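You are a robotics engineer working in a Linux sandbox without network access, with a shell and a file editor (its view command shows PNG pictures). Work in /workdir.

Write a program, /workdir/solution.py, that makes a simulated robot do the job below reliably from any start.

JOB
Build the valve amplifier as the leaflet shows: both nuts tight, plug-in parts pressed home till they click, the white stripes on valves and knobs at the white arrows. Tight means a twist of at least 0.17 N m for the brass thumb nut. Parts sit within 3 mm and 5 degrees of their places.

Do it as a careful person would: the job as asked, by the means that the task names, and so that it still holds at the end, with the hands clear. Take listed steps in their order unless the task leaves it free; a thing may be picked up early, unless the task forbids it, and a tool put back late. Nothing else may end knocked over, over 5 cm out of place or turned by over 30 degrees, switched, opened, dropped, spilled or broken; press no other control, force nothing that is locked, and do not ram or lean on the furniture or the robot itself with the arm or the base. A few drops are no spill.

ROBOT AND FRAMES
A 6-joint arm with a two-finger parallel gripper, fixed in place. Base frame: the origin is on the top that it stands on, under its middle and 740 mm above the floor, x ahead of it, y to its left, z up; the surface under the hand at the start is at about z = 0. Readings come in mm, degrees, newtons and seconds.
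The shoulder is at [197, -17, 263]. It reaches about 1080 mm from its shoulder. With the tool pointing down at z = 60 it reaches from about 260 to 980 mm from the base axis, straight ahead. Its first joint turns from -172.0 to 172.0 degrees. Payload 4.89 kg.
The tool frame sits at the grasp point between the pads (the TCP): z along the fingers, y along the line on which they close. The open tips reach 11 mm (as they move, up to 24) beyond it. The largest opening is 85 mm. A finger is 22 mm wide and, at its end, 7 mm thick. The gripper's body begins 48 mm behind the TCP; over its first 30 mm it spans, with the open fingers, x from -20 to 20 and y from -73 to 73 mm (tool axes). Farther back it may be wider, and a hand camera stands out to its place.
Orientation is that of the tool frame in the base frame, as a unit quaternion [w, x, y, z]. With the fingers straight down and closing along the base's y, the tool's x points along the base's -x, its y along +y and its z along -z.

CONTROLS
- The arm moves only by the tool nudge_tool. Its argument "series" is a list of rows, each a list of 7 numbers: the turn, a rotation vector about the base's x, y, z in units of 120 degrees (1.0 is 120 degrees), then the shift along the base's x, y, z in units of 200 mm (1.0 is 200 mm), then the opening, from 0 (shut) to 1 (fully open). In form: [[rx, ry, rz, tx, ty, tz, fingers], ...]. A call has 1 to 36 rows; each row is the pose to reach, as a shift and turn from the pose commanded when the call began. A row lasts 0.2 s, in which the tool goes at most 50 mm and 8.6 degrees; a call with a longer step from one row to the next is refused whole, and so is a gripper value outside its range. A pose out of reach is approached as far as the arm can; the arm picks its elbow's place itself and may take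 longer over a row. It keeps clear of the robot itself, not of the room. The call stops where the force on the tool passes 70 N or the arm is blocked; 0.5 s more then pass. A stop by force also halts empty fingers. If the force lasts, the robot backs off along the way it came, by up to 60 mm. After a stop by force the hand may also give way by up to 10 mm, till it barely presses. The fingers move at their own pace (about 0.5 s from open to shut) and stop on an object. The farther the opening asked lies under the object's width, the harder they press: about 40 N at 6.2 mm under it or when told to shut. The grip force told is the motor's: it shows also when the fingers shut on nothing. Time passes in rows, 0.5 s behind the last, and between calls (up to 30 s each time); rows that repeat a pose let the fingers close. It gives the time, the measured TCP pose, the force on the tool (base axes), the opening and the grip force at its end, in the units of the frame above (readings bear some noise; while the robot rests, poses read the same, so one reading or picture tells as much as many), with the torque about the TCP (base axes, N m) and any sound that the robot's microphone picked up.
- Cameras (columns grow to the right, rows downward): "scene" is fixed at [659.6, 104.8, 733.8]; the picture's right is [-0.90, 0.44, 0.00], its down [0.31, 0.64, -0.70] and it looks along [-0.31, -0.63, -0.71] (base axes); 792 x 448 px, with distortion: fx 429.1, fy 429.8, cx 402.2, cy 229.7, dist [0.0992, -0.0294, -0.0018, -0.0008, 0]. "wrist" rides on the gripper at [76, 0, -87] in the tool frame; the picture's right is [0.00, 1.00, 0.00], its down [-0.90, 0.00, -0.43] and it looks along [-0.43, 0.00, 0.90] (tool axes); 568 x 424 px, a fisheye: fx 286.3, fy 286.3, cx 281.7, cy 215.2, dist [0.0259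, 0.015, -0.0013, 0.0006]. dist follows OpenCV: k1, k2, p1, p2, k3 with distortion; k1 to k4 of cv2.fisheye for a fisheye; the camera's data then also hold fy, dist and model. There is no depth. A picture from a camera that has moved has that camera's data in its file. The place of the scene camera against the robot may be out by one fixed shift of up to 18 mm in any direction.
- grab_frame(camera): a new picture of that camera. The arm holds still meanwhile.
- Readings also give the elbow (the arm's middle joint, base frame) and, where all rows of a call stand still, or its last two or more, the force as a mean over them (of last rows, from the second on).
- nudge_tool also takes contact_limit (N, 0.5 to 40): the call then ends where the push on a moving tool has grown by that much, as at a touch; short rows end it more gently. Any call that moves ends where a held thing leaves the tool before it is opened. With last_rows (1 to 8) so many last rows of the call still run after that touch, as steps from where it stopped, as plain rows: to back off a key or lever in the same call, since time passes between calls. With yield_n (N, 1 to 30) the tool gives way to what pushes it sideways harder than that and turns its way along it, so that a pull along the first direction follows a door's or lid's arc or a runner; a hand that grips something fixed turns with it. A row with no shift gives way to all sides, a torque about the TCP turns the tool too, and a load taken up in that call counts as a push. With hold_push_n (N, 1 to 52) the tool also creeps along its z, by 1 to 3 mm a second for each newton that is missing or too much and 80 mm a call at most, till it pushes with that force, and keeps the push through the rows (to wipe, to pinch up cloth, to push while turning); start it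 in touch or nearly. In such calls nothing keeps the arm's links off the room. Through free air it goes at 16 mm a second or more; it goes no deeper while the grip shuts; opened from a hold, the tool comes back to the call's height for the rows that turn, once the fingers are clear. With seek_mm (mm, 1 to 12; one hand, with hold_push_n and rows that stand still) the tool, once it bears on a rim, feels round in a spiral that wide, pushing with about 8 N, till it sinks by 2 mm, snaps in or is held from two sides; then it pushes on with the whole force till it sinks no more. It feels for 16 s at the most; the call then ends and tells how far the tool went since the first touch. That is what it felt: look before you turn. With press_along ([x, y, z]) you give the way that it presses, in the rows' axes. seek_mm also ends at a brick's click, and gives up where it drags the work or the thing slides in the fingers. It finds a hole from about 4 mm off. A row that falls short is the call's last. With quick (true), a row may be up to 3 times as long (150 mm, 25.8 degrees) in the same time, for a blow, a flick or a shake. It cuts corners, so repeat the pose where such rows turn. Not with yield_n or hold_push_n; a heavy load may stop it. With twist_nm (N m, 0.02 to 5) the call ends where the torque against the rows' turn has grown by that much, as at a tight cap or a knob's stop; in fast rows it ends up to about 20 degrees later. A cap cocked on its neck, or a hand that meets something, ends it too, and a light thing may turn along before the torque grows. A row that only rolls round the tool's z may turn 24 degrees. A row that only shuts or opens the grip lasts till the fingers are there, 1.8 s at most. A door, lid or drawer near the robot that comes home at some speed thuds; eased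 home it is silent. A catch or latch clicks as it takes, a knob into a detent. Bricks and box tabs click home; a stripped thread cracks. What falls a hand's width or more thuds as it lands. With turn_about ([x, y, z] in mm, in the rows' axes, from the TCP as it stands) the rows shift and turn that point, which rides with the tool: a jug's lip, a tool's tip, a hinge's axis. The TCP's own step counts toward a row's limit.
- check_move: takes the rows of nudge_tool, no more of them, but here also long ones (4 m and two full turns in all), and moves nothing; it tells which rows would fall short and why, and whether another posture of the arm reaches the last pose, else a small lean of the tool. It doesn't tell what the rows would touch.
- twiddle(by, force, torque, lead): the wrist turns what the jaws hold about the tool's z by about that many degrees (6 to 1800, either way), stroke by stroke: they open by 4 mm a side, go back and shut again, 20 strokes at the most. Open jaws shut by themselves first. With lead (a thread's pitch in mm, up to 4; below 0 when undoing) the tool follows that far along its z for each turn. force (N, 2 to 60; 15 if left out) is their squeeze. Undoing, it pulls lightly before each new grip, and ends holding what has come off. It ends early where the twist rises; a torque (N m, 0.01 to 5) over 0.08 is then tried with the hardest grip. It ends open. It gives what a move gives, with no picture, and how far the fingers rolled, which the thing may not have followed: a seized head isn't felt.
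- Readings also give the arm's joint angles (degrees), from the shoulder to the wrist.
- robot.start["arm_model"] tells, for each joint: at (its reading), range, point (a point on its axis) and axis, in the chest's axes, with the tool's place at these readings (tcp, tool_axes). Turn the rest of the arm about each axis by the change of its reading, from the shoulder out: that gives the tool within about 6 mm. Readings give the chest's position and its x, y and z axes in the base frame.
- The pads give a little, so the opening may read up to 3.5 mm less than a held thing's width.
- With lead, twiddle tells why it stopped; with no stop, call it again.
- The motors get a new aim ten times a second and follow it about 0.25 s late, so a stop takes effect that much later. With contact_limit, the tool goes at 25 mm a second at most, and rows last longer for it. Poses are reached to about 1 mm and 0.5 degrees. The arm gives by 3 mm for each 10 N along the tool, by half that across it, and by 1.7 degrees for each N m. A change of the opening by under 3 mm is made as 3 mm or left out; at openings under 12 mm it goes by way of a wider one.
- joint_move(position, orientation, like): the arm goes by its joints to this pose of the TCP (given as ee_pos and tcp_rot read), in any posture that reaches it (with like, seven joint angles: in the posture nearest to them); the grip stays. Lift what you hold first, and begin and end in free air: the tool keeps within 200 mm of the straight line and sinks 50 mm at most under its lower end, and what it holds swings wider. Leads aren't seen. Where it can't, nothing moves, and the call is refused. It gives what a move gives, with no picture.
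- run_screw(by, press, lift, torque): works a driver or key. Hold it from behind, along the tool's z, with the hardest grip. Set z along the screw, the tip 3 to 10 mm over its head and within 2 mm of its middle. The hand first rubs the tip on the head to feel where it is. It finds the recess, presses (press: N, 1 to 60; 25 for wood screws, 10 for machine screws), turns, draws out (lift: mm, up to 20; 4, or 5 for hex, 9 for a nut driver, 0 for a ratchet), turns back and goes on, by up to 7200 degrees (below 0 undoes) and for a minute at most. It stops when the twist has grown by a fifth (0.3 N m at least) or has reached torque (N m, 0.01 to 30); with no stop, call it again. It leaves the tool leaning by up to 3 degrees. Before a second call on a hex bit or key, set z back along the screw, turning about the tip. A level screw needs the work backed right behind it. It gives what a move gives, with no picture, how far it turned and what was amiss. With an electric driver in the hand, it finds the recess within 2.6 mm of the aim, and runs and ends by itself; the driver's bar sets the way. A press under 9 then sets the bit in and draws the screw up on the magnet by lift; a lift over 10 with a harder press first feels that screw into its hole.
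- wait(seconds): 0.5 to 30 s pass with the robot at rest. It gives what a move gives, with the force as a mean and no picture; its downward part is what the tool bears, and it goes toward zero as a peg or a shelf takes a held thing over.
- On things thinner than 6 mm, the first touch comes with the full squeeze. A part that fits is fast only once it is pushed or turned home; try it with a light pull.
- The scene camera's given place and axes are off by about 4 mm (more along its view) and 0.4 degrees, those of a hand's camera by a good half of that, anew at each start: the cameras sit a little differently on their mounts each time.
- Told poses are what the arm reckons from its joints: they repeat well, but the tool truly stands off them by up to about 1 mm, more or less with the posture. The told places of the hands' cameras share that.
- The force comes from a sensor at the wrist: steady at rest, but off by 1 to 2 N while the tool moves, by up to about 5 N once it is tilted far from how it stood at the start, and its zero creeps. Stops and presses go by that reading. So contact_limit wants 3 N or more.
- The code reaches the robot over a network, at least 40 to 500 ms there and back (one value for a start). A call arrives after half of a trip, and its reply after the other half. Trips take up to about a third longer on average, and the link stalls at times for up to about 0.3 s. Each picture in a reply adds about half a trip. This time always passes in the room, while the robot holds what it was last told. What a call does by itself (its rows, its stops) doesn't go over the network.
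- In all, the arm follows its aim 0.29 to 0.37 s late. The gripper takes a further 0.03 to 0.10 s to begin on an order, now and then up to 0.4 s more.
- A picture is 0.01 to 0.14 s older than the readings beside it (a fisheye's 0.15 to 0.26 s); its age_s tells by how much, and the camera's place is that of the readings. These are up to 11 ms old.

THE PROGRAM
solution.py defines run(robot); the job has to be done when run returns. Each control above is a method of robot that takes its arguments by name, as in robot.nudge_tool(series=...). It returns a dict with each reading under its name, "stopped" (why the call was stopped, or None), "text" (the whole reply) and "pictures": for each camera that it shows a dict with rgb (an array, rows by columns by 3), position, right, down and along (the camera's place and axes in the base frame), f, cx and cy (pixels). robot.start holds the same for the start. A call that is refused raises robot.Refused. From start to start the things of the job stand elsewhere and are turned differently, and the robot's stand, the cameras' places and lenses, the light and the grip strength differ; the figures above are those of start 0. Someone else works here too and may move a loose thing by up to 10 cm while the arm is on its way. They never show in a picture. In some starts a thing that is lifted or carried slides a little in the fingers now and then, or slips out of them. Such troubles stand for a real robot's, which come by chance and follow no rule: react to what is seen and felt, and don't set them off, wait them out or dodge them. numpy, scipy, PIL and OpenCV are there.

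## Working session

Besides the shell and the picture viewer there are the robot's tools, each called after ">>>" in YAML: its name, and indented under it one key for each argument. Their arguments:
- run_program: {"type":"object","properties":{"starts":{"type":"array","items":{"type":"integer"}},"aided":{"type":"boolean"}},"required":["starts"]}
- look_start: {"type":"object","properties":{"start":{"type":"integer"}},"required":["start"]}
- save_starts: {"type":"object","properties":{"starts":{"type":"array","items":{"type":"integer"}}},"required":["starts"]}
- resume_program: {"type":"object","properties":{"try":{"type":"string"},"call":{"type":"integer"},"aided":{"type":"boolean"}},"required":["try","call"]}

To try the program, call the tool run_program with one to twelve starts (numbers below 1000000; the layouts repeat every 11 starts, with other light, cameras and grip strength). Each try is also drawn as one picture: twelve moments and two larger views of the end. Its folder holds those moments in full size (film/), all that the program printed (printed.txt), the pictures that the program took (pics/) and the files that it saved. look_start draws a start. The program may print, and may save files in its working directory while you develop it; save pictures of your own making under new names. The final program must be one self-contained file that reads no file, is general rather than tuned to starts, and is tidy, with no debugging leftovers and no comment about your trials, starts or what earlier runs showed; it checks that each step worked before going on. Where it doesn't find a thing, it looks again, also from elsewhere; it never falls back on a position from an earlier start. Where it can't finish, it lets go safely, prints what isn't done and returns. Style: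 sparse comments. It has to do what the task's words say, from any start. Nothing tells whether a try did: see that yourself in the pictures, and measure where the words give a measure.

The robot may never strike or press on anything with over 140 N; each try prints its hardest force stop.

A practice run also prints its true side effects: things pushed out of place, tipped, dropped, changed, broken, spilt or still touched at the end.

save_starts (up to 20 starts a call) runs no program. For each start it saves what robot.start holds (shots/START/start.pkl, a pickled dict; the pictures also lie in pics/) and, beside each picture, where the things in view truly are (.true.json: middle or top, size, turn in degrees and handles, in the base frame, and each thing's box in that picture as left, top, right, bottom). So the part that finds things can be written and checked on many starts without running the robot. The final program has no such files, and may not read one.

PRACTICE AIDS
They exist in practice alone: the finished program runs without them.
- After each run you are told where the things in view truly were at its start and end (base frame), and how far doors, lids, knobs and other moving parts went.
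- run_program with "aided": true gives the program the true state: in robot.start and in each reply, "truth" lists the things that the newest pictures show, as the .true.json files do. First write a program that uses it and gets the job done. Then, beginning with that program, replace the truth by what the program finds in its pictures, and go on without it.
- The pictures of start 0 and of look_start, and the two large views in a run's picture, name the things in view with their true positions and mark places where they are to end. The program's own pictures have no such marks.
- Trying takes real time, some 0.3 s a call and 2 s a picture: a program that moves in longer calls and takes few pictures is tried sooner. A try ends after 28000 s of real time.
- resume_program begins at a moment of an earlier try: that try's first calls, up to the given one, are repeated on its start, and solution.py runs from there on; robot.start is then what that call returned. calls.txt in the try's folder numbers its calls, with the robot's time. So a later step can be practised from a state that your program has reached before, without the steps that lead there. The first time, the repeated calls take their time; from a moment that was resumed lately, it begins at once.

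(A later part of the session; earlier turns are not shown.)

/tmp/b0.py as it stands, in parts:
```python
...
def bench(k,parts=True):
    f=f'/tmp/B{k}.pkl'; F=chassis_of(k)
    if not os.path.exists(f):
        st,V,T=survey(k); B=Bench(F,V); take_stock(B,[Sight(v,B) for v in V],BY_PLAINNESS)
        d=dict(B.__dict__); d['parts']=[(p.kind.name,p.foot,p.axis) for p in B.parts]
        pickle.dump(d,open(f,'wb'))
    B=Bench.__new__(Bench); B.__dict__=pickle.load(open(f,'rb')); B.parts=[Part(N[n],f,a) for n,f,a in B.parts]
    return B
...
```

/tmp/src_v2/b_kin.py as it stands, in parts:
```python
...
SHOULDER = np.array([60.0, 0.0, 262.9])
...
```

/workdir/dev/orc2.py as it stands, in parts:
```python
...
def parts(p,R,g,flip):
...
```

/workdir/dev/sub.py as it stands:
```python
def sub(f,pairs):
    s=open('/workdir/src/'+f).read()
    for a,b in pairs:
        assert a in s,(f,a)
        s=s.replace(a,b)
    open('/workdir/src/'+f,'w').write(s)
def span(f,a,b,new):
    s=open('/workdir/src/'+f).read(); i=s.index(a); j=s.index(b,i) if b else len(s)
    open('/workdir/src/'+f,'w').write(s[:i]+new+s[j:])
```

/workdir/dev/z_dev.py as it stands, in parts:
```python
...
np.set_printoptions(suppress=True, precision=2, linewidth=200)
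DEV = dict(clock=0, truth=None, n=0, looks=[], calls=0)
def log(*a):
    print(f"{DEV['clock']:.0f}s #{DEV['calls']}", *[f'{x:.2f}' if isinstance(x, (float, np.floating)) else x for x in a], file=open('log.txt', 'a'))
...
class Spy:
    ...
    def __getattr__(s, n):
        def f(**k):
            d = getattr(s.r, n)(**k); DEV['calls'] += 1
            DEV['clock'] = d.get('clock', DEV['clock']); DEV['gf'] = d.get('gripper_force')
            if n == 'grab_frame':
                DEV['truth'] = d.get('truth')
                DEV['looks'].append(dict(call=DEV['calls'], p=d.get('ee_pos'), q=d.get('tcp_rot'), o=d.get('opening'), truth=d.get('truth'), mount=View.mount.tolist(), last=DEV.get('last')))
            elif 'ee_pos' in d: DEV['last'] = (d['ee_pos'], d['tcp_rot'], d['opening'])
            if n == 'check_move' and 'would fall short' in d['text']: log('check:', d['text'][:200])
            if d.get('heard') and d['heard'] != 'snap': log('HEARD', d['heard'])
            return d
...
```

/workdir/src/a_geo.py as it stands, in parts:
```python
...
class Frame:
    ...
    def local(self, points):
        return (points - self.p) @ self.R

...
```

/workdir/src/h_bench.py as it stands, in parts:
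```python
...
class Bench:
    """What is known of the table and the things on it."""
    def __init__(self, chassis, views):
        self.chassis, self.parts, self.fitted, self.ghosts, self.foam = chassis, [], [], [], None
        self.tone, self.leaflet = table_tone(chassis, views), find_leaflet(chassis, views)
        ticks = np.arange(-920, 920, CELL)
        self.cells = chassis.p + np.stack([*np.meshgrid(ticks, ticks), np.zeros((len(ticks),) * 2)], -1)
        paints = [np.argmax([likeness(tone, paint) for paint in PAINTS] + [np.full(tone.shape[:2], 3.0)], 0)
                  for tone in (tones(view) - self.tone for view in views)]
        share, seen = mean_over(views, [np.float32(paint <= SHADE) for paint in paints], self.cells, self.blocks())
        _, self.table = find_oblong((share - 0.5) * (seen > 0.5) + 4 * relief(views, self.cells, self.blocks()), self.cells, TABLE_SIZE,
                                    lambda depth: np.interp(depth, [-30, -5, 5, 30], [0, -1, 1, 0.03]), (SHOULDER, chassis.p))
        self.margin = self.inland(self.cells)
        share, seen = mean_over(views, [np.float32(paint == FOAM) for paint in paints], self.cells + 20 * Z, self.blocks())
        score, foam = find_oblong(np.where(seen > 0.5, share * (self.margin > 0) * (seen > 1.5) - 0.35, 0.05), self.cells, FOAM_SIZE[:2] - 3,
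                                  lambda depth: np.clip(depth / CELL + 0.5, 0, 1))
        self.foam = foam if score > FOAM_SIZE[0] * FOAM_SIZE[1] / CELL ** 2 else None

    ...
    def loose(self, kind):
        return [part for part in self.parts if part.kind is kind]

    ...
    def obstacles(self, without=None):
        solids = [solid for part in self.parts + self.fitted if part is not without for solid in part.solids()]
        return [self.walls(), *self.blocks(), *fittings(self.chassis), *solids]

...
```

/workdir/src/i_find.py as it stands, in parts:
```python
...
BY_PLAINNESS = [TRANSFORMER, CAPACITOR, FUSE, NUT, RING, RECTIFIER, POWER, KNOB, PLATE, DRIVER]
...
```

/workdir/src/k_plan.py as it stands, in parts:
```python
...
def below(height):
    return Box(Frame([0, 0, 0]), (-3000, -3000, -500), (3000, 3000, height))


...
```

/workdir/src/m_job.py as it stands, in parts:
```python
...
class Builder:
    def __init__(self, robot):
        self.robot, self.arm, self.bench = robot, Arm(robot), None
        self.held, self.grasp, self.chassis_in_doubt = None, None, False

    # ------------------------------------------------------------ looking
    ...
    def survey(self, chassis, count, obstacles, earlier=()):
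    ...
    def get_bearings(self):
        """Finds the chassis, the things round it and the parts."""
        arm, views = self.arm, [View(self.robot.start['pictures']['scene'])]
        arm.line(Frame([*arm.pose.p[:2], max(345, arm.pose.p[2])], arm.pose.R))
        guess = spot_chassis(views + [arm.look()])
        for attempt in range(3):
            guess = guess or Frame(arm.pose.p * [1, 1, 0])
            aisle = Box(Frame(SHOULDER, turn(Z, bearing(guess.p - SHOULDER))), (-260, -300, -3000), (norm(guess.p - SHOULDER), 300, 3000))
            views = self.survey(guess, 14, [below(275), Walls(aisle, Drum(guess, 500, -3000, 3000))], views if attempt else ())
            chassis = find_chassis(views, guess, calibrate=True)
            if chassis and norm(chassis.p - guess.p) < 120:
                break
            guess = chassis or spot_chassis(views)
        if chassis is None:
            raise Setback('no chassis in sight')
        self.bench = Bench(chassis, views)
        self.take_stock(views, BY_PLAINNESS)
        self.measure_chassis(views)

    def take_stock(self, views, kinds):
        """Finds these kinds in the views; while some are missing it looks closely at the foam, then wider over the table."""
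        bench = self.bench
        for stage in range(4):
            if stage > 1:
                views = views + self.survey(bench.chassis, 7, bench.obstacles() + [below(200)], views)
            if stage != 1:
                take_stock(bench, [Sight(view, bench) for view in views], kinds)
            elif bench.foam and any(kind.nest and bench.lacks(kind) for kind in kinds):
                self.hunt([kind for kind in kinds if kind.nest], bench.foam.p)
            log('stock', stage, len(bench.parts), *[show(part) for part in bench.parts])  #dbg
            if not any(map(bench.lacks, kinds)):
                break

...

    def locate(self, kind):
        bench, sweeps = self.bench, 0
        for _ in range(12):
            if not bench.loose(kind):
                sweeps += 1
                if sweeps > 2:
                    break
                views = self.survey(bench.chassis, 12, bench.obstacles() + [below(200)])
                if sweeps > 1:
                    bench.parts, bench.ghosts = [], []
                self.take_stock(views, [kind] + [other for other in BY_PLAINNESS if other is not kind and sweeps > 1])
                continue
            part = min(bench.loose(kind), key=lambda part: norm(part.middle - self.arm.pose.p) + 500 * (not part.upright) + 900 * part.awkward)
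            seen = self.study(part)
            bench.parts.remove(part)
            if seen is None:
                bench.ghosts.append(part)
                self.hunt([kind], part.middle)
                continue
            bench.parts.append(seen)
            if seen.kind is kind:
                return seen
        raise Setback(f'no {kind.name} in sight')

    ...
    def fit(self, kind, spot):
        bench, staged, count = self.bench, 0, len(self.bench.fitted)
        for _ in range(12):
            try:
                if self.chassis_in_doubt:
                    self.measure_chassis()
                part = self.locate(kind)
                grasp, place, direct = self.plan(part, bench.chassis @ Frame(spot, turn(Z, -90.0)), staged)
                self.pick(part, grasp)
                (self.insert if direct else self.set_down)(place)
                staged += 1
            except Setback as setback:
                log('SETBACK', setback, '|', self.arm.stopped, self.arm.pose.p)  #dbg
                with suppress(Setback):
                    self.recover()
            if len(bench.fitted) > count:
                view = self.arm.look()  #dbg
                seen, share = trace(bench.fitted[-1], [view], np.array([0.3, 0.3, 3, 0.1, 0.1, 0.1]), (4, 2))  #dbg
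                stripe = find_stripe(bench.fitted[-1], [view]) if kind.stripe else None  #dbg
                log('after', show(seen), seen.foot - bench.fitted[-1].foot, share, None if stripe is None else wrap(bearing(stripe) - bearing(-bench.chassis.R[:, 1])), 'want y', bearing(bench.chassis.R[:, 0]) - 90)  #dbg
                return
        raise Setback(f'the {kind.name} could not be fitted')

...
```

View /tmp/w.png

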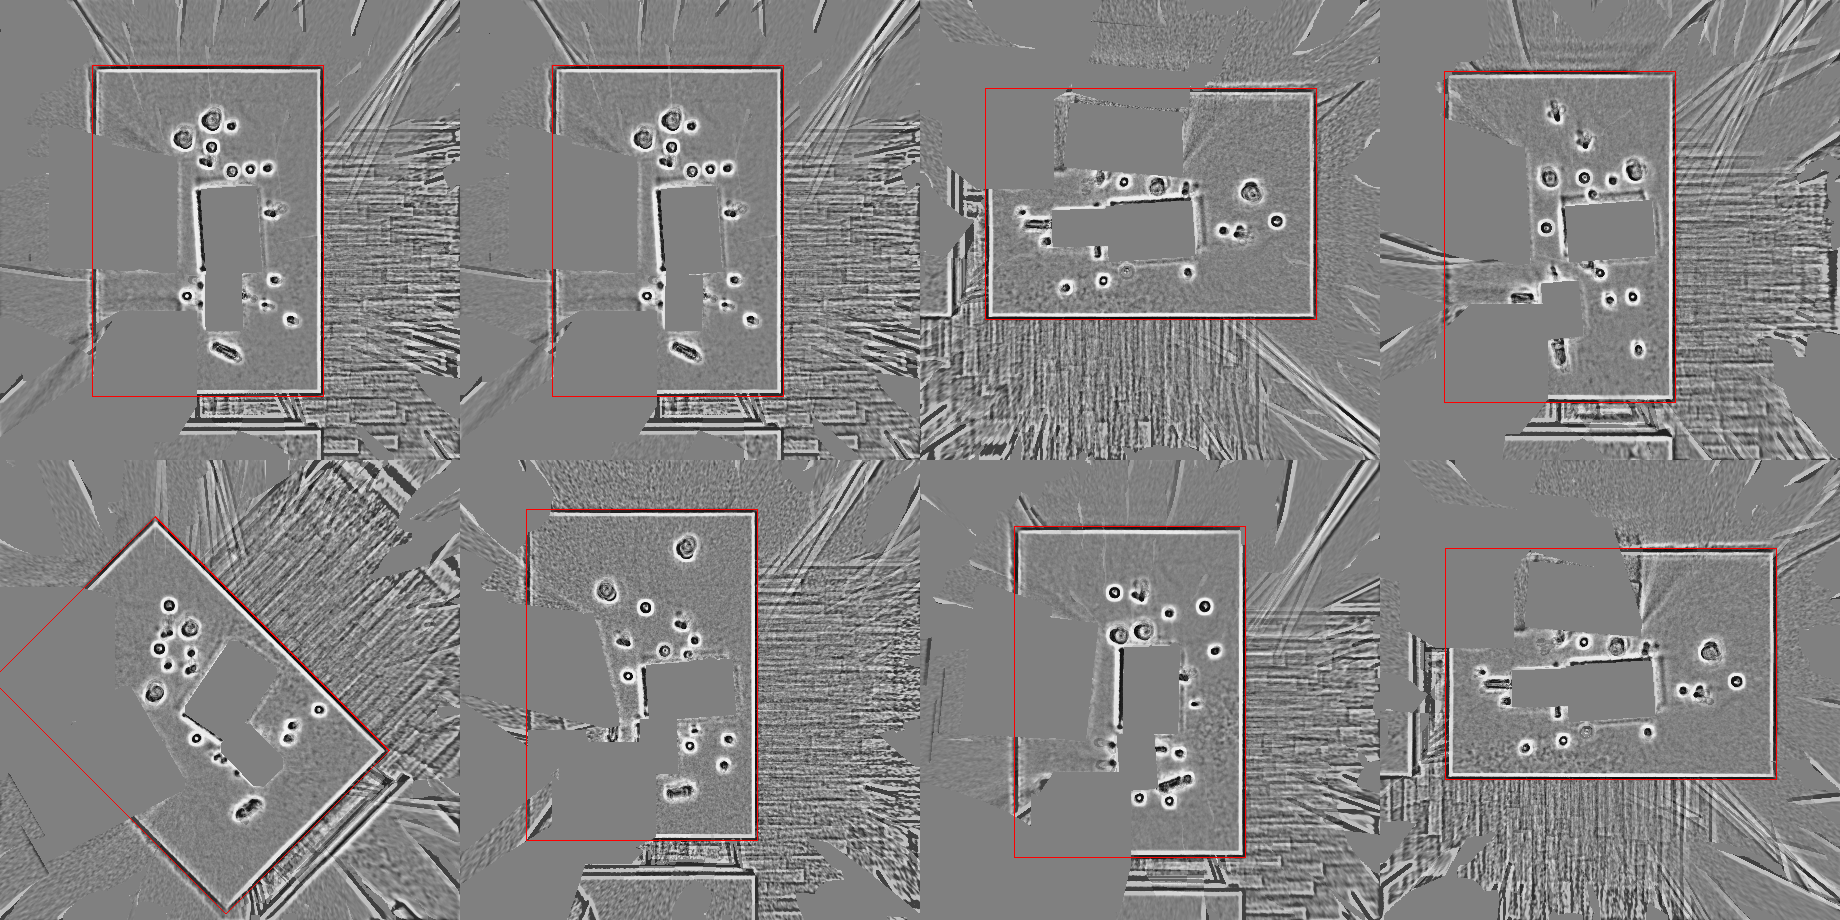

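```bash
cd /workdir && cat > /tmp/e.py <<'EOF'
exec(open('/workdir/dev/sub.py').read())
sub('h_bench.py',[('''        self.chassis, self.parts, self.fitted, self.ghosts, self.foam = chassis, [], [], [], None
        self.tone,''','''        self.chassis, self.fitted = chassis, []
        self.chart(views)

    def chart(self, views):
        """Finds the leaflet, the table's outline and the foam, and forgets the loose parts."""
        chassis, self.parts, self.ghosts, self.foam = self.chassis, [], [], None
        self.tone,''')])
sub('m_job.py',[('''        self.held, self.grasp, self.chassis_in_doubt = None, None, False
''','''        self.held, self.grasp, self.chassis_in_doubt, self.sweeps = None, None, False, 0
'''),
('''        bench, sweeps = self.bench, 0
        for _ in range(12):
            if not bench.loose(kind):
                sweeps += 1
                if sweeps > 2:
                    break
                views = self.survey(bench.chassis, 12, bench.obstacles() + [below(200)])
                if sweeps > 1:
                    bench.parts, bench.ghosts = [], []
                self.take_stock(views, [kind] + [other for other in BY_PLAINNESS if other is not kind and sweeps > 1])
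                continue
''','''        bench = self.bench
        for _ in range(12):
            if not bench.loose(kind):
                if self.sweeps == 3:
                    break
                self.sweep(kind)
                continue
'''),
('''    def locate(self, kind):''','''    def sweep(self, kind):
        """Searches the whole table for a part; the second time it charts everything anew."""
        self.sweeps += 1
        views = self.survey(self.bench.chassis, 14, self.bench.obstacles() + [below(200)])
        if self.sweeps == 2:
            self.bench.chart(views)
        self.take_stock(views, BY_PLAINNESS if self.sweeps == 2 else [kind])

    def locate(self, kind):'''),
('''        bench, staged, count = self.bench, 0, len(self.bench.fitted)
''','''        bench, staged, count, self.sweeps = self.bench, 0, len(self.bench.fitted), 0
'''),
('''        self.bench = Bench(chassis, views)
''','''        self.bench = Bench(chassis, views)
        log('table', self.bench.table.local(SHOULDER), self.bench.table.local(chassis.p), self.bench.foam and self.bench.foam.p, bool(self.bench.leaflet), self.bench.tone)  #dbg
''')])
EOF
python3 /tmp/e.py; sed -i "s/            d = getattr(s.r, n)(\*\*k); DEV\['calls'\] += 1/            assert DEV['calls'] < 1150 and DEV['sb'] < 9, 'dev cap'\n&/; s/looks=\[\], calls=0)/looks=[], calls=0, sb=0)/; s/^def log(\*a):/&\n    DEV['sb'] += a[0] == 'SETBACK' if isinstance(a[0], str) else 0/" dev/z_dev.py; sed -n 1,12p dev/z_dev.py; ./mk.sh
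```

```text
import json, traceback, time, pickle
np.set_printoptions(suppress=True, precision=2, linewidth=200)
DEV = dict(clock=0, truth=None, n=0, looks=[], calls=0, sb=0)
def log(*a):
    DEV['sb'] += a[0] == 'SETBACK' if isinstance(a[0], str) else 0
    print(f"{DEV['clock']:.0f}s #{DEV['calls']}", *[f'{x:.2f}' if isinstance(x, (float, np.floating)) else x for x in a], file=open('log.txt', 'a'))
def show(p):
    s = f"<{p.kind.name[:5]} {p.middle.round(1)} s{p.score:.1f}" + ('' if p.upright else f' ax{p.axis.round(2)}')
    T = [t for t in DEV['truth'] or [] if p.kind.name.split()[0][:5] in t['name'] and (p.kind is not TRANSFORMER or 'transf' in t['name'])]
    if T:
1957 solution.py
```

>>> run_program:
  starts: [24,19,18,16]
  aided: true

```text
start 24: the program ran to its end; ended at 1375 s after 718 calls; force stops 0; side effects: none; picture: runs/021_start24/film.png
truly, at the start (base frame, mm): amplifier chassis middle [548.0, 317.0, 52.0], turned 176.0 degrees; ring transformer middle [938.0, 165.0, 14.0], turned 171.0 degrees; clamp plate middle [453.0, 478.0, 6.0], turned -9.0 degrees; ring transformer middle [572.0, 149.0, 14.0], turned -79.0 degrees; clamp plate middle [1051.0, 278.0, 6.0], turned -148.0 degrees; red damper ring middle [441.0, 125.0, 6.0], turned 144.0 degrees; red damper ring middle [359.0, 517.0, 6.0], turned -161.0 degrees; brass thumb nut middle [693.0, 483.0, 7.0], turned 163.0 degrees; brass thumb nut middle [834.0, 318.0, 7.0], turned 155.0 degrees; power valve middle [334.0, 268.0, 52.0], turned 178.0 degrees; driver valve middle [337.0, 395.0, 10.0], turned 179.0 degrees; blue capacitor middle [891.0, 332.0, 23.0], turned 84.0 degrees; black knob middle [137.0, 360.0, 9.0], turned -81.0 degrees; power valve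 middle [347.0, 116.0, 46.0], turned 78.0 degrees; driver valve middle [266.0, 338.0, 42.0], turned 178.0 degrees; blue capacitor middle [684.0, 163.0, 23.0], turned 113.0 degrees
truly, at the end (base frame, mm): amplifier chassis middle [548.0, 317.0, 52.0], turned 176.0 degrees; ring transformer middle [650.0, 257.0, 72.0], turned 168.0 degrees; clamp plate middle [440.0, 273.0, 91.0], turned -18.0 degrees; ring transformer middle [439.0, 273.0, 72.0], turned -10.0 degrees; clamp plate middle [649.0, 258.0, 91.0], turned 147.0 degrees; red damper ring middle [593.0, 374.0, 73.0], turned -144.0 degrees; red damper ring middle [513.0, 379.0, 73.0], turned -135.0 degrees; brass thumb nut middle [649.0, 257.0, 104.0], turned -26.0 degrees; brass thumb nut middle [440.0, 272.0, 104.0], turned -6.0 degrees; power valve middle [477.0, 330.0, 105.0], turned 176.0 degrees; driver valve middle [592.0, 374.0, 89.0], turned 11.0 degrees; blue capacitor middle [587.0, 254.0, 81.0], turned 81.0 degrees; black knob middle [667.0, 366.0, 70.0], turned 177.0 degrees; power valve middle [621.0, 319.0, 105.0], turned 176.0 degrees; driver valve middle [513.0, 379.0, 89.0], turned -171.0 degrees; blue capacitor middle [501.0, 260.0, 81.0], turned 124.0 degrees

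start 19: the program ran to its end; ended at 1721 s after 847 calls; force stops 0; side effects: none; picture: runs/021_start19/film.png
truly, at the start (base frame, mm): amplifier chassis middle [412.0, -522.0, 52.0], turned 176.0 degrees; ring transformer middle [175.0, -726.0, 14.0], turned -34.0 degrees; clamp plate middle [156.0, -535.0, 6.0], turned 180.0 degrees; ring transformer middle [511.0, -752.0, 14.0], turned -177.0 degrees; clamp plate middle [307.0, -734.0, 6.0], turned 142.0 degrees; red damper ring middle [503.0, -258.0, 6.0], turned 79.0 degrees; red damper ring middle [373.0, -353.0, 6.0], turned -49.0 degrees; brass thumb nut middle [343.0, -667.0, 7.0], turned 52.0 degrees; brass thumb nut middle [423.0, -719.0, 7.0], turned 176.0 degrees; power valve middle [72.0, -258.0, 15.0], turned 95.0 degrees; driver valve middle [341.0, -378.0, 29.0], turned -152.0 degrees; blue capacitor middle [199.0, -972.0, 23.0], turned -159.0 degrees; black knob middle [411.0, -246.0, 9.0], turned 114.0 degrees; power valve middle [182.0, -203.0, 52.0], turned 85.0 degrees; driver valve middle [250.0, -209.0, 42.0], turned 85.0 degrees; blue capacitor middle [312.0, -864.0, 23.0], turned 158.0 degrees
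truly, at the end (base frame, mm): amplifier chassis middle [412.0, -522.0, 52.0], turned 176.0 degrees; ring transformer middle [513.0, -580.0, 72.0], turned 8.0 degrees; clamp plate middle [514.0, -581.0, 92.0], turned -154.0 degrees; ring transformer middle [304.0, -566.0, 72.0], turned -166.0 degrees; clamp plate middle [304.0, -565.0, 92.0], turned 148.0 degrees; red damper ring middle [457.0, -465.0, 73.0], turned 45.0 degrees; red damper ring middle [377.0, -459.0, 73.0], turned -68.0 degrees; brass thumb nut middle [513.0, -581.0, 104.0], turned -101.0 degrees; brass thumb nut middle [304.0, -566.0, 104.0], turned 0.0 degrees; power valve middle [485.0, -519.0, 105.0], turned 175.0 degrees; driver valve middle [377.0, -459.0, 89.0], turned -155.0 degrees; blue capacitor middle [451.0, -585.0, 81.0], turned -118.0 degrees; black knob middle [302.0, -455.0, 70.0], turned 175.0 degrees; power valve middle [341.0, -508.0, 105.0], turned 174.0 degrees; driver valve middle [457.0, -465.0, 89.0], turned -143.0 degrees; blue capacitor middle [366.0, -578.0, 81.0], turned -176.0 degrees

start 18: the program ran to its end; ended at 1641 s after 735 calls; force stops 0; side effects: none; picture: runs/021_start18/film.png
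truly, at the start (base frame, mm): amplifier chassis middle [627.0, 142.0, 52.0], turned 124.0 degrees; ring transformer middle [331.0, 151.0, 14.0], turned -92.0 degrees; clamp plate middle [341.0, -25.0, 6.0], turned -138.0 degrees; ring transformer middle [470.0, -106.0, 14.0], turned -99.0 degrees; clamp plate middle [381.0, -197.0, 6.0], turned -131.0 degrees; red damper ring middle [492.0, 331.0, 6.0], turned -169.0 degrees; red damper ring middle [979.0, 216.0, 6.0], turned 19.0 degrees; brass thumb nut middle [472.0, -10.0, 7.0], turned -21.0 degrees; brass thumb nut middle [380.0, 40.0, 7.0], turned -83.0 degrees; power valve middle [637.0, 374.0, 52.0], turned 45.0 degrees; driver valve middle [685.0, 326.0, 42.0], turned 45.0 degrees; blue capacitor middle [384.0, -89.0, 23.0], turned 48.0 degrees; black knob middle [871.0, 280.0, 9.0], turned 45.0 degrees; power valve middle [687.0, 423.0, 52.0], turned 45.0 degrees; driver valve middle [736.0, 319.0, 29.0], turned 35.0 degrees; blue capacitor middle [478.0, 52.0, 23.0], turned -143.0 degrees
truly, at the end (base frame, mm): amplifier chassis middle [626.0, 142.0, 52.0], turned 124.0 degrees; ring transformer middle [524.0, 200.0, 72.0], turned -118.0 degrees; clamp plate middle [523.0, 200.0, 92.0], turned -103.0 degrees; ring transformer middle [642.0, 27.0, 72.0], turned -64.0 degrees; clamp plate middle [642.0, 26.0, 92.0], turned -101.0 degrees; red damper ring middle [652.0, 209.0, 73.0], turned -179.0 degrees; red damper ring middle [697.0, 143.0, 73.0], turned 38.0 degrees; brass thumb nut middle [524.0, 200.0, 104.0], turned -161.0 degrees; brass thumb nut middle [642.0, 26.0, 104.0], turned 109.0 degrees; power valve middle [592.0, 206.0, 105.0], turned 123.0 degrees; driver valve middle [653.0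, 209.0, 89.0], turned 34.0 degrees; blue capacitor middle [600.0, 73.0, 81.0], turned 89.0 degrees; black knob middle [609.0, 270.0, 70.0], turned 124.0 degrees; power valve middle [673.0, 87.0, 105.0], turned 122.0 degrees; driver valve middle [698.0, 143.0, 89.0], turned 38.0 degrees; blue capacitor middle [552.0, 144.0, 81.0], turned -154.0 degrees

start 16: the program ran to its end; ended at 1598 s after 697 calls; force stops 0; side effects: none; picture: runs/021_start16/film.png
truly, at the start (base frame, mm): amplifier chassis middle [300.0, -553.0, 52.0], turned 86.0 degrees; ring transformer middle [117.0, -908.0, 14.0], turned -146.0 degrees; clamp plate middle [305.0, -787.0, 6.0], turned 7.0 degrees; ring transformer middle [227.0, -980.0, 14.0], turned -13.0 degrees; clamp plate middle [223.0, -884.0, 6.0], turned -64.0 degrees; red damper ring middle [378.0, -793.0, 6.0], turned -53.0 degrees; red damper ring middle [128.0, -291.0, 6.0], turned -8.0 degrees; brass thumb nut middle [446.0, -796.0, 7.0], turned -96.0 degrees; brass thumb nut middle [304.0, -963.0, 7.0], turned -164.0 degrees; power valve middle [237.0, -335.0, 52.0], turned 90.0 degrees; driver valve middle [305.0, -335.0, 42.0], turned 90.0 degrees; blue capacitor middle [469.0, -617.0, 23.0], turned 139.0 degrees; black knob middle [475.0, -354.0, 9.0], turned 42.0 degrees; power valve middle [237.0, -265.0, 52.0], turned 90.0 degrees; driver valve middle [358.0, -295.0, 29.0], turned 21.0 degrees; blue capacitor middle [215.0, -818.0, 23.0], turned -106.0 degrees
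truly, at the end (base frame, mm): amplifier chassis middle [300.0, -552.0, 52.0], turned 86.0 degrees; ring transformer middle [255.0, -444.0, 72.0], turned -135.0 degrees; clamp plate middle [255.0, -443.0, 92.0], turned 5.0 degrees; ring transformer middle [239.0, -653.0, 72.0], turned -17.0 degrees; clamp plate middle [240.0, -653.0, 92.0], turned -53.0 degrees; red damper ring middle [362.0, -517.0, 73.0], turned 3.0 degrees; red damper ring middle [357.0, -597.0, 73.0], turned 80.0 degrees; brass thumb nut middle [255.0, -444.0, 104.0], turned 94.0 degrees; brass thumb nut middle [240.0, -653.0, 104.0], turned 36.0 degrees; power valve middle [313.0, -481.0, 105.0], turned 87.0 degrees; driver valve middle [362.0, -517.0, 89.0], turned 131.0 degrees; blue capacitor middle [243.0, -506.0, 81.0], turned 120.0 degrees; black knob middle [366.0, -442.0, 70.0], turned 86.0 degrees; power valve middle [302.0, -625.0, 105.0], turned 85.0 degrees; driver valve middle [357.0, -597.0, 89.0], turned 61.0 degrees; blue capacitor middle [237.0, -591.0, 81.0], turned -95.0 degrees
```

```bash
cd /workdir; cat > dev/rep.sh <<'EOF'
#!/bin/sh
for d in "$@"; do echo "== $d"; f=/workdir/runs/$d/log.txt
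grep "table\|SETB\|HEARD\|look failed\|Error\|END\|find chassis" $f | cut -c1-170
grep "stock" $f | awk '{printf "stock@%s:%s:%s ", $2,$4,$5} END{print ""}'
grep " IN " $f | awk '{printf "%s ", substr($4,1,4); for(i=5;i<=NF;i++) if ($i ~ /^-?[0-9]/ || $i ~ /pop/) printf "%s ", $i; printf "| "} END{print ""}'
grep "  error" $f | awk '{printf "%s:%s ", substr($5,2,4), $4} END{print ""}'
grep " after <\(recti\|power\|knob\)" $f | sed 's/.*after <\(....\).* \([^ ]*\) want.*/\1:\2/' | tr '\n' ' '; echo
grep "stripe seen None" $f | wc -l | sed 's/^/stripe unseen /'
grep " grip " $f | awk '{print $NF}' | sort -n | tail -1 | sed 's/^/grip force /'
grep -c "set down" $f | sed 's/^/staged /'
done
EOF
chmod +x dev/rep.sh; dev/rep.sh 021_start24 021_start19 021_start18 021_start16
```

```text
== 021_start24
35s #30 find chassis [549.12 314.68   0.  ] 0.92
35s #30 table [-491.81 -210.    262.9 ] [ -2.69 104.68   0.  ] [266.17 304.42   0.  ] True [ 5.28  0.03 -0.08  0.  ]
101s #50 SETBACK the ring transformer has been moved | None [572.7 148.4  58. ]
1375s #718 END cpu 104.22
stock@#30:0:18 
ring 0.20 | ring 0.30 | clam 0.10 | clam 0.10 | thum -1.70 | thum -0.70 | fuse -0.70 | capa -0.72 | capa 0.00 | rect 0.00 | powe 0.10 | powe -0.02 | driv 0.20 | driv 0.10 | damp 0.00 | damp -0.10 | knob 0.10 | knob 0.20 | 
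rect:-0.04 rect:0.04 powe:-0.10 powe:-0.23 powe:0.05 powe:-0.13 knob:0.04 knob:-0.04 knob:0.07 knob:0.26 
rect:None powe:0.38 powe:-0.39 knob:0.38 knob:0.90 
stripe unseen 0
grip force 39.40
staged 5
== 021_start19
39s #30 find chassis [ 412.2  -523.57    0.  ] 0.80
39s #30 table [498.71 150.2  262.9 ] [ -24.86 -202.      0.  ] [ 219.65 -206.98    0.  ] True [ 5.33  0.08 -0.19  0.  ]
460s #193 SETBACK the thumb nut has been moved | None [ 342.6 -666.5   47.9]
1166s #514 look failed [  71.22 -326.42  181.6 ] None
1504s #713 SETBACK the chassis has been moved | None [ 456.9 -463.4  212.4]
1558s #745 SETBACK the chassis has been moved | None [ 456.3 -464.   212.7]
1721s #847 END cpu 130.40
stock@#30:0:18 
ring 0.40 | ring 0.00 | clam -0.20 | clam 0.20 | thum -0.20 | thum -0.20 | fuse -0.60 | capa -0.00 | capa -0.40 | rect 0.10 | powe -0.07 | powe -0.01 | driv 0.10 | driv 0.10 | damp -0.40 | damp -0.20 | knob 0.20 | knob 0.20 | 
rect:0.36 rect:-0.02 powe:0.20 powe:0.72 powe:0.44 powe:0.80 knob:-0.29 knob:0.17 knob:0.52 knob:0.86 
rect:None powe:-1.05 powe:-2.06 knob:-1.47 knob:-0.21 
stripe unseen 0
grip force 36.40
staged 8
== 021_start18
48s #30 find chassis [625.13 142.48   0.  ] 0.87
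48s #30 table [-457.74  116.07  262.9 ] [  42.61 -182.79    0.  ] [709.79 398.97   0.  ] True [ 5.22  0.   -0.09  0.  ]
332s #165 SETBACK the clamp plate slipped out | stopped in row 4: the held thing left the tool; the commanded pose is now the measured one [ 380.2 -196.2   47.1]
665s #275 HEARD thud
665s #275 SETBACK the thumb nut slipped out | stopped in row 6: the held thing left the tool; the commanded pose is now the measured one [525.  -97.6 158.7]
1641s #735 END cpu 102.20
stock@#30:0:18 
ring 0.10 | ring -0.10 | clam -0.30 | clam 0.00 | thum -1.60 | thum 0.40 | fuse -0.80 | capa 0.00 | capa -0.50 | rect 0.10 | powe 0.10 | powe 0.20 | driv 0.10 | driv -0.30 | damp -0.20 | damp -0.10 | knob -0.00 | knob -0.00 | 
rect:0.05 rect:-0.63 powe:0.70 powe:0.81 powe:0.80 powe:1.10 knob:0.36 knob:0.31 knob:-0.43 knob:-0.47 
rect:-1.40 powe:-0.43 powe:-2.22 knob:-0.49 knob:1.05 
stripe unseen 2
grip force 33.50
staged 4
== 021_start16
44s #30 find chassis [ 296.8  -552.42    0.  ] 0.97
44s #30 table [548.83 148.26 262.9 ] [ -3.59 -88.53   0.  ] [ 270.56 -265.27    0.  ] True [ 5.49  0.05 -0.16  0.  ]
1598s #697 END cpu 102.90
stock@#30:0:18 
ring 0.20 | ring 0.00 | clam 0.10 | clam 0.30 | thum -1.30 | thum 0.50 | fuse -0.80 | capa 0.10 | capa -0.10 | rect 0.00 | powe 0.10 | powe -0.01 | driv -0.00 | driv -0.10 | damp 0.10 | damp -0.10 | knob -0.00 | knob -0.00 | 
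rect:0.37 rect:0.38 powe:-0.52 powe:-0.98 powe:0.23 powe:0.37 knob:0.05 knob:0.32 knob:-0.44 knob:-0.27 
rect:None powe:1.88 powe:-1.24 knob:0.07 knob:0.39 
stripe unseen 0
grip force 34.10
staged 5
```

View /workdir/runs/021_start24/film.png

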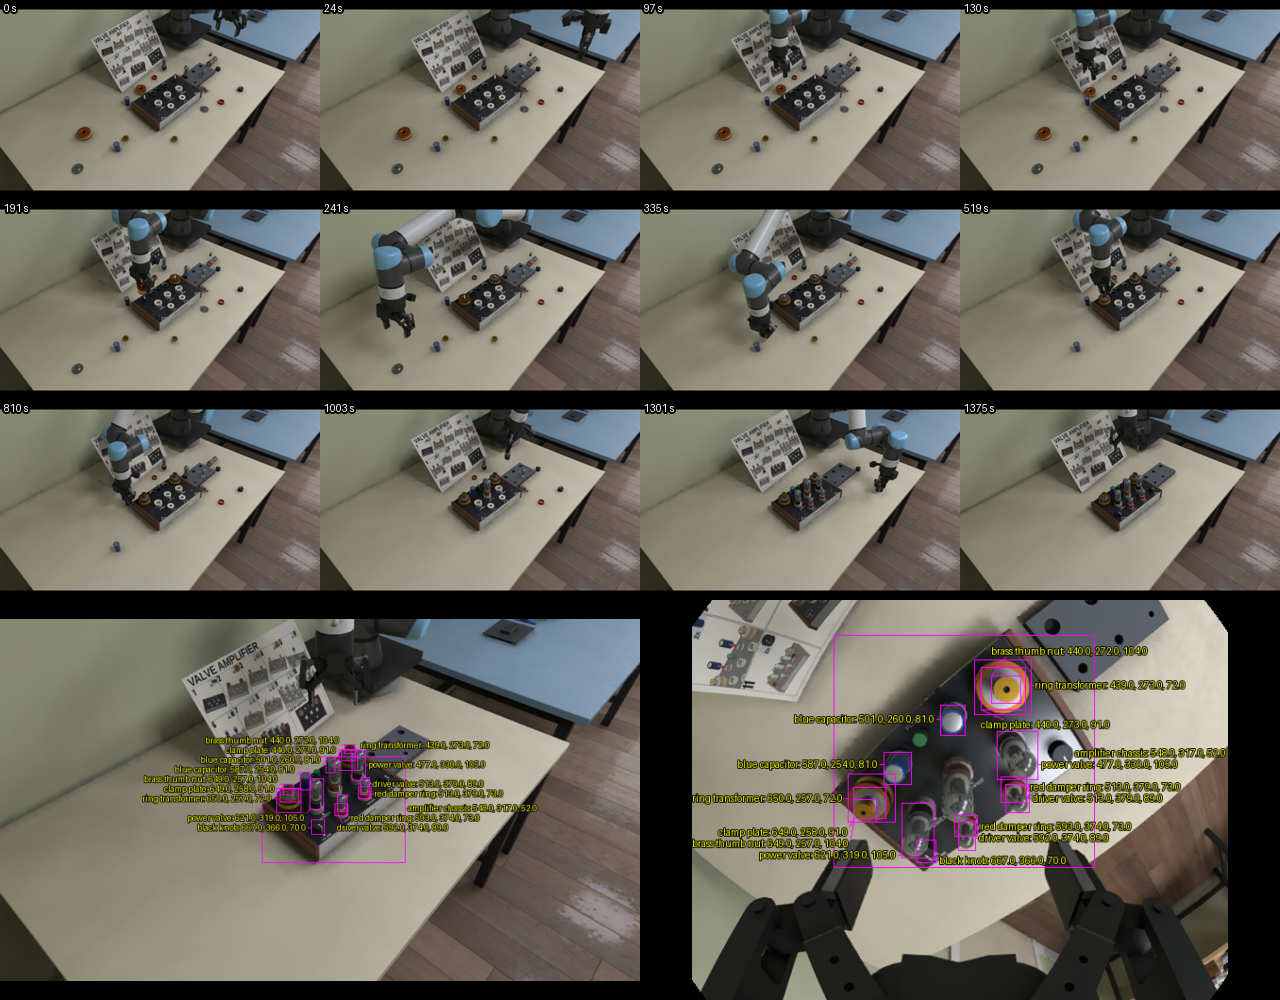

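```bash
cd /workdir && grep -v "rival\|busy\|twiddle\|stock" runs/021_start19/log.txt | awk '{n=substr($2,2)+0} n>=690 && n<=800' | cut -c1-170; echo; for r in 24 19 18 16; do grep " local " runs/021_start$r/log.txt | awk '{printf "%s/%s ", $(NF-1), $NF} END{print "\n"}'; done; grep -B6 -A6 "stripe seen None" runs/021_start18/log.txt | grep -v "rival\|local" | cut -c1-200
```

```text
1470s #691   at [ 0.53 -0.17 -0.4 ] [-0.1 -1.7  1.5]  STOP
1470s #691   at [ 0.53 -0.17 -0.4 ] [-0.1 -1.7  1.5]  STOP
1470s #691   at [ 0.53 -0.17 -0.4 ] [-0.1 -1.7  1.5]  STOP
1470s #691   at [ 0.53 -0.17 -0.4 ] [-0.1 -1.7  1.5]  STOP
1470s #691 IN damper ring -0.40 
1474s #695 after <dampe [ 376.7 -458.6   73.6] s0.0 T[ 0.3 -0.4 -0.6]> [ 0.17 -0.1   0.64] 0.50 None want y 85.90
1482s #699 study <dampe [ 503.3 -256.9    6. ] s5.9 T[-0.3 -1.1  0. ]> [5.4, 5.6]
1482s #699 plan True 0.06 [135.   0.   0.   2.   0.   0.] 13 [ 456.3  -464.19   67.  ] [-45.26  32.34 122.42 154.77  90.    -0.26] [-62.19  32.5  104.55 137.05  90.    16
1490s #703 near <dampe [ 503.1 -257.     6. ] s5.9 T[-0.1 -1.   0. ]> [-0.14 -0.14  0.  ] 5.15 0.63
1498s #709 grip 30.70 [ 0.1 -1.1  1.5] [-0.91 -0.08 -0.28] 10.10
1504s #713 local [ 1.29  0.53 -0.  ] 1.40 0.40
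1504s #713 SETBACK the chassis has been moved | None [ 456.9 -463.4  212.4]
1512s #718 hold <dampe [ 232.4 -723.2   24.4] s5.9 T[ 0.6 -0.8  0.6]> change [ 0.1  -0.16 -0.  ] None
1515s #719 set down 0.10 [ 0.7 -1.   1.8]
1531s #728 chassis [ 412.31 -523.13    0.  ] 175.93 0.59 [ 1.53 -0.34  4.56 -0.01  0.43 -0.36]
1539s #732 study <dampe [ 232.8 -723.7    6. ] s6.0 T[ 0.2 -0.3 -0. ]> [5.7, 5.6]
1539s #732 plan True 0.07 [90.  0.  0.  2.  0.  0.] 13 [ 456.62 -464.13   67.  ] [-86.95  52.11  78.76 130.87  90.     3.05] [-62.16  32.52 104.52 137.04  90.    16.91]
1544s #736 near <dampe [ 232.4 -723.6    6. ] s6.0 T[ 0.6 -0.4 -0. ]> [-0.41  0.07  0.  ] 4.71 0.72
1551s #741 grip 30.70 [ 0.2 -1.1  1. ] [ 0.02 -0.01 -0.18] 9.30
1558s #745 local [ 1.22  0.57 -0.  ] 1.35 0.39
1558s #745 SETBACK the chassis has been moved | None [ 456.3 -464.   212.7]
1566s #750 hold <dampe [ 232.7 -723.2   24.5] s6.0 ax[0.   0.01 1.  ] T[ 0.3 -0.8  0.5] t1> change [ 0.1  -0.21 -0.  ] None
1570s #751 set down -0.20 [ 0.5 -1.3  1.6]
1585s #760 chassis [ 411.96 -523.17    0.  ] 175.88 0.69 [ 1.53 -0.34  4.56 -0.01  0.43 -0.36]
1594s #764 study <dampe [ 232.7 -723.3    6. ] s5.9 T[ 0.3 -0.7  0. ]> [5.7, 5.4]
1594s #764 plan True 0.07 [90.  0.  0.  2.  0.  0.] 13 [ 456.3 -464.2   67. ] [-86.95  52.08  78.83 130.91  90.     3.05] [-62.19  32.51 104.55 137.05  90.    16.92]
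1598s #768 near <dampe [ 232.3 -723.6    6. ] s5.9 T[ 0.7 -0.4  0. ]> [-0.39 -0.29  0.  ] 4.48 0.69
1607s #774 grip 30.70 [ 0.1 -1.4  1.4] [ 0.08  1.13 -0.18] 9.30
1613s #778 local [0.99 0.21 0.  ] 1.01 0.45
1615s #780 hold <dampe [ 456.3 -464.1  135. ] s5.9 T[ 0.7  0.1 -0. ]> change [ 0.16  0.2  -0.  ] None
1615s #780 local [ 0.42  0.34 -0.  ] 0.59 0.55
1624s #784   at [-0.24 -0.19 -0.2 ] [ 0.6 -2.3  1.8]  STOP
1624s #784   at [-0.24 -0.19 -0.2 ] [ 0.6 -2.3  1.8]  STOP
1624s #784   at [-0.24 -0.19 -0.2 ] [ 0.6 -2.3  1.8]  STOP
1624s #784   at [-0.24 -0.19 -0.2 ] [ 0.6 -2.3  1.8]  STOP
1624s #784 IN damper ring -0.20 
1628s #788 after <dampe [ 456.3 -464.1   72.4] s0.0 T[ 0.7 -0.9  0.6]> [-0.04  0.09 -0.62] 0.58 None want y 85.88
1636s #792 study <knob [ 411.1 -245.6    9. ] s6.1 T[-0.1 -0.4  0. ] y24> [5.8, 5.7]
1636s #792 stripe 23.63
1636s #792 plan True 0.29 [45.   0.   0.   4.5  0.   0. ] 13 [ 301.56 -455.07   61.  ] [-53.2   26.32 136.08 162.41  90.    58.17] [-77.11  23.84 121.01 144.84  90.   -28
1643s #796 near <knob [ 411.  -245.6    9. ] s6.1 T[ 0.  -0.4  0. ] y24> [-0.11  0.03  0.  ] 6.69 0.57
1649s #800 grip 27.10 [-0.2 -1.8  1.4] [ 0.05 -0.04  0.14] 36.20

0.30/0.91 0.94/0.92 0.27/0.87 0.48/0.83 0.37/0.91 0.50/0.89 0.74/0.95 0.81/0.91 0.57/0.88 0.15/0.94 0.57/0.93 0.50/0.88 0.66/0.95 0.89/0.77 0.83/0.93 0.30/0.84 0.38/0.92 0.83/0.83 0.29/0.93 0.26/0.98 0.32/0.85 0.36/0.91 0.63/0.87 0.52/0.84 0.30/0.91 0.76/0.77 0.96/0.86 0.76/0.76 1.14/0.85 0.73/0.86 0.77/0.77 0.47/0.77 0.12/0.73 0.00/None 0.00/None 0.00/None 

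0.66/0.89 0.31/0.85 0.14/0.81 0.38/0.82 0.36/0.87 0.46/0.84 0.18/0.83 0.20/0.77 0.37/0.87 0.23/0.86 0.36/0.84 0.41/0.79 1.13/0.92 0.91/0.81 0.77/0.93 0.97/0.88 0.82/0.85 0.43/0.73 1.04/0.87 1.06/0.91 1.03/0.90 0.16/0.84 0.85/0.71 0.92/0.76 1.27/0.75 1.00/0.77 0.19/0.84 0.56/0.80 1.00/0.54 0.30/0.75 1.40/0.40 1.35/0.39 1.01/0.45 0.59/0.55 0.00/None 0.00/None 0.00/None 0.00/None 

0.05/0.97 0.38/0.91 0.17/0.81 0.13/0.81 0.42/0.80 0.32/0.84 0.14/0.86 0.11/0.84 0.53/0.83 0.32/0.84 0.83/0.85 0.79/0.83 1.11/0.85 1.62/0.75 0.32/0.91 0.19/0.87 0.42/0.97 0.42/0.85 0.48/0.93 0.13/0.90 0.38/0.85 0.12/0.92 0.23/0.80 0.28/0.87 0.17/0.84 0.09/0.86 0.35/0.89 0.20/0.92 0.04/0.85 0.18/0.91 0.33/0.89 0.46/0.81 0.05/0.75 0.00/None 1.91/0.49 0.00/None 

0.49/0.93 0.22/0.86 0.38/0.87 0.23/0.85 0.39/0.98 0.37/0.85 0.40/0.89 0.05/0.86 0.28/0.96 0.24/0.92 0.58/0.90 0.45/0.89 0.57/0.89 0.52/0.84 0.43/0.94 0.52/0.87 0.50/0.92 0.41/0.85 0.49/0.92 0.23/0.97 0.49/0.88 0.27/0.96 0.59/0.94 0.54/0.96 0.51/0.89 0.31/0.79 0.42/0.91 0.38/0.81 0.37/0.80 0.31/0.90 0.48/0.89 0.50/0.87 0.44/0.66 0.45/0.68 0.00/None 0.00/None 

1120s #442 study <recti [545.2 484.5  52.2] s4.3> [4.4, 3.9]
1120s #442 stripe 36.12
1120s #442 plan True 2.40 [ 30.   -10.    -1.97  63.91   0.     0.  ] 13 [623.85 141.64  59.  ] [ 35.59  44.18  81.24 116.79  95.06 149.85] [  4.6   26.98 102.32 124.2   98.61 120.82]
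1134s #447 near <recti [545.2 483.8  52.2] s4.3> [ 0.08 -0.65  0.  ] 3.56 0.42
1145s #453 grip 30.80 [-1.4  0.3  0.9] [ 0.4  -0.85  0.08] 32.90
1154s #459    stripe seen None
1154s #459 hold <recti [623.8 141.7 136.8] s4.3> change [ 0.05 -0.1   0.  ] (np.float64(34.2), np.float64(34.2))
1161s #463   at [-0.24  0.13  1.3 ] [-1.3  0.3  1.4]  STOP
1161s #463   at [-0.24  0.13  1.3 ] [-1.3  0.3  1.4]  STOP
1161s #464    stripe seen None
1161s #464   error 0.05 <recti [623.7 141.6 112.5] s4.3> False
1161s #464   at [-0.24  0.13  1.3 ] [-1.3  0.3  1.4]  STOP
1164s #465   pressed 26 snap
1164s #466    stripe seen 2.06
1164s #466   error -0.63 <recti [623.9 141.2 111.3] s4.3 ax[0. 0. 1.]> True
1164s #466 IN rectifier 0.10 snap
```

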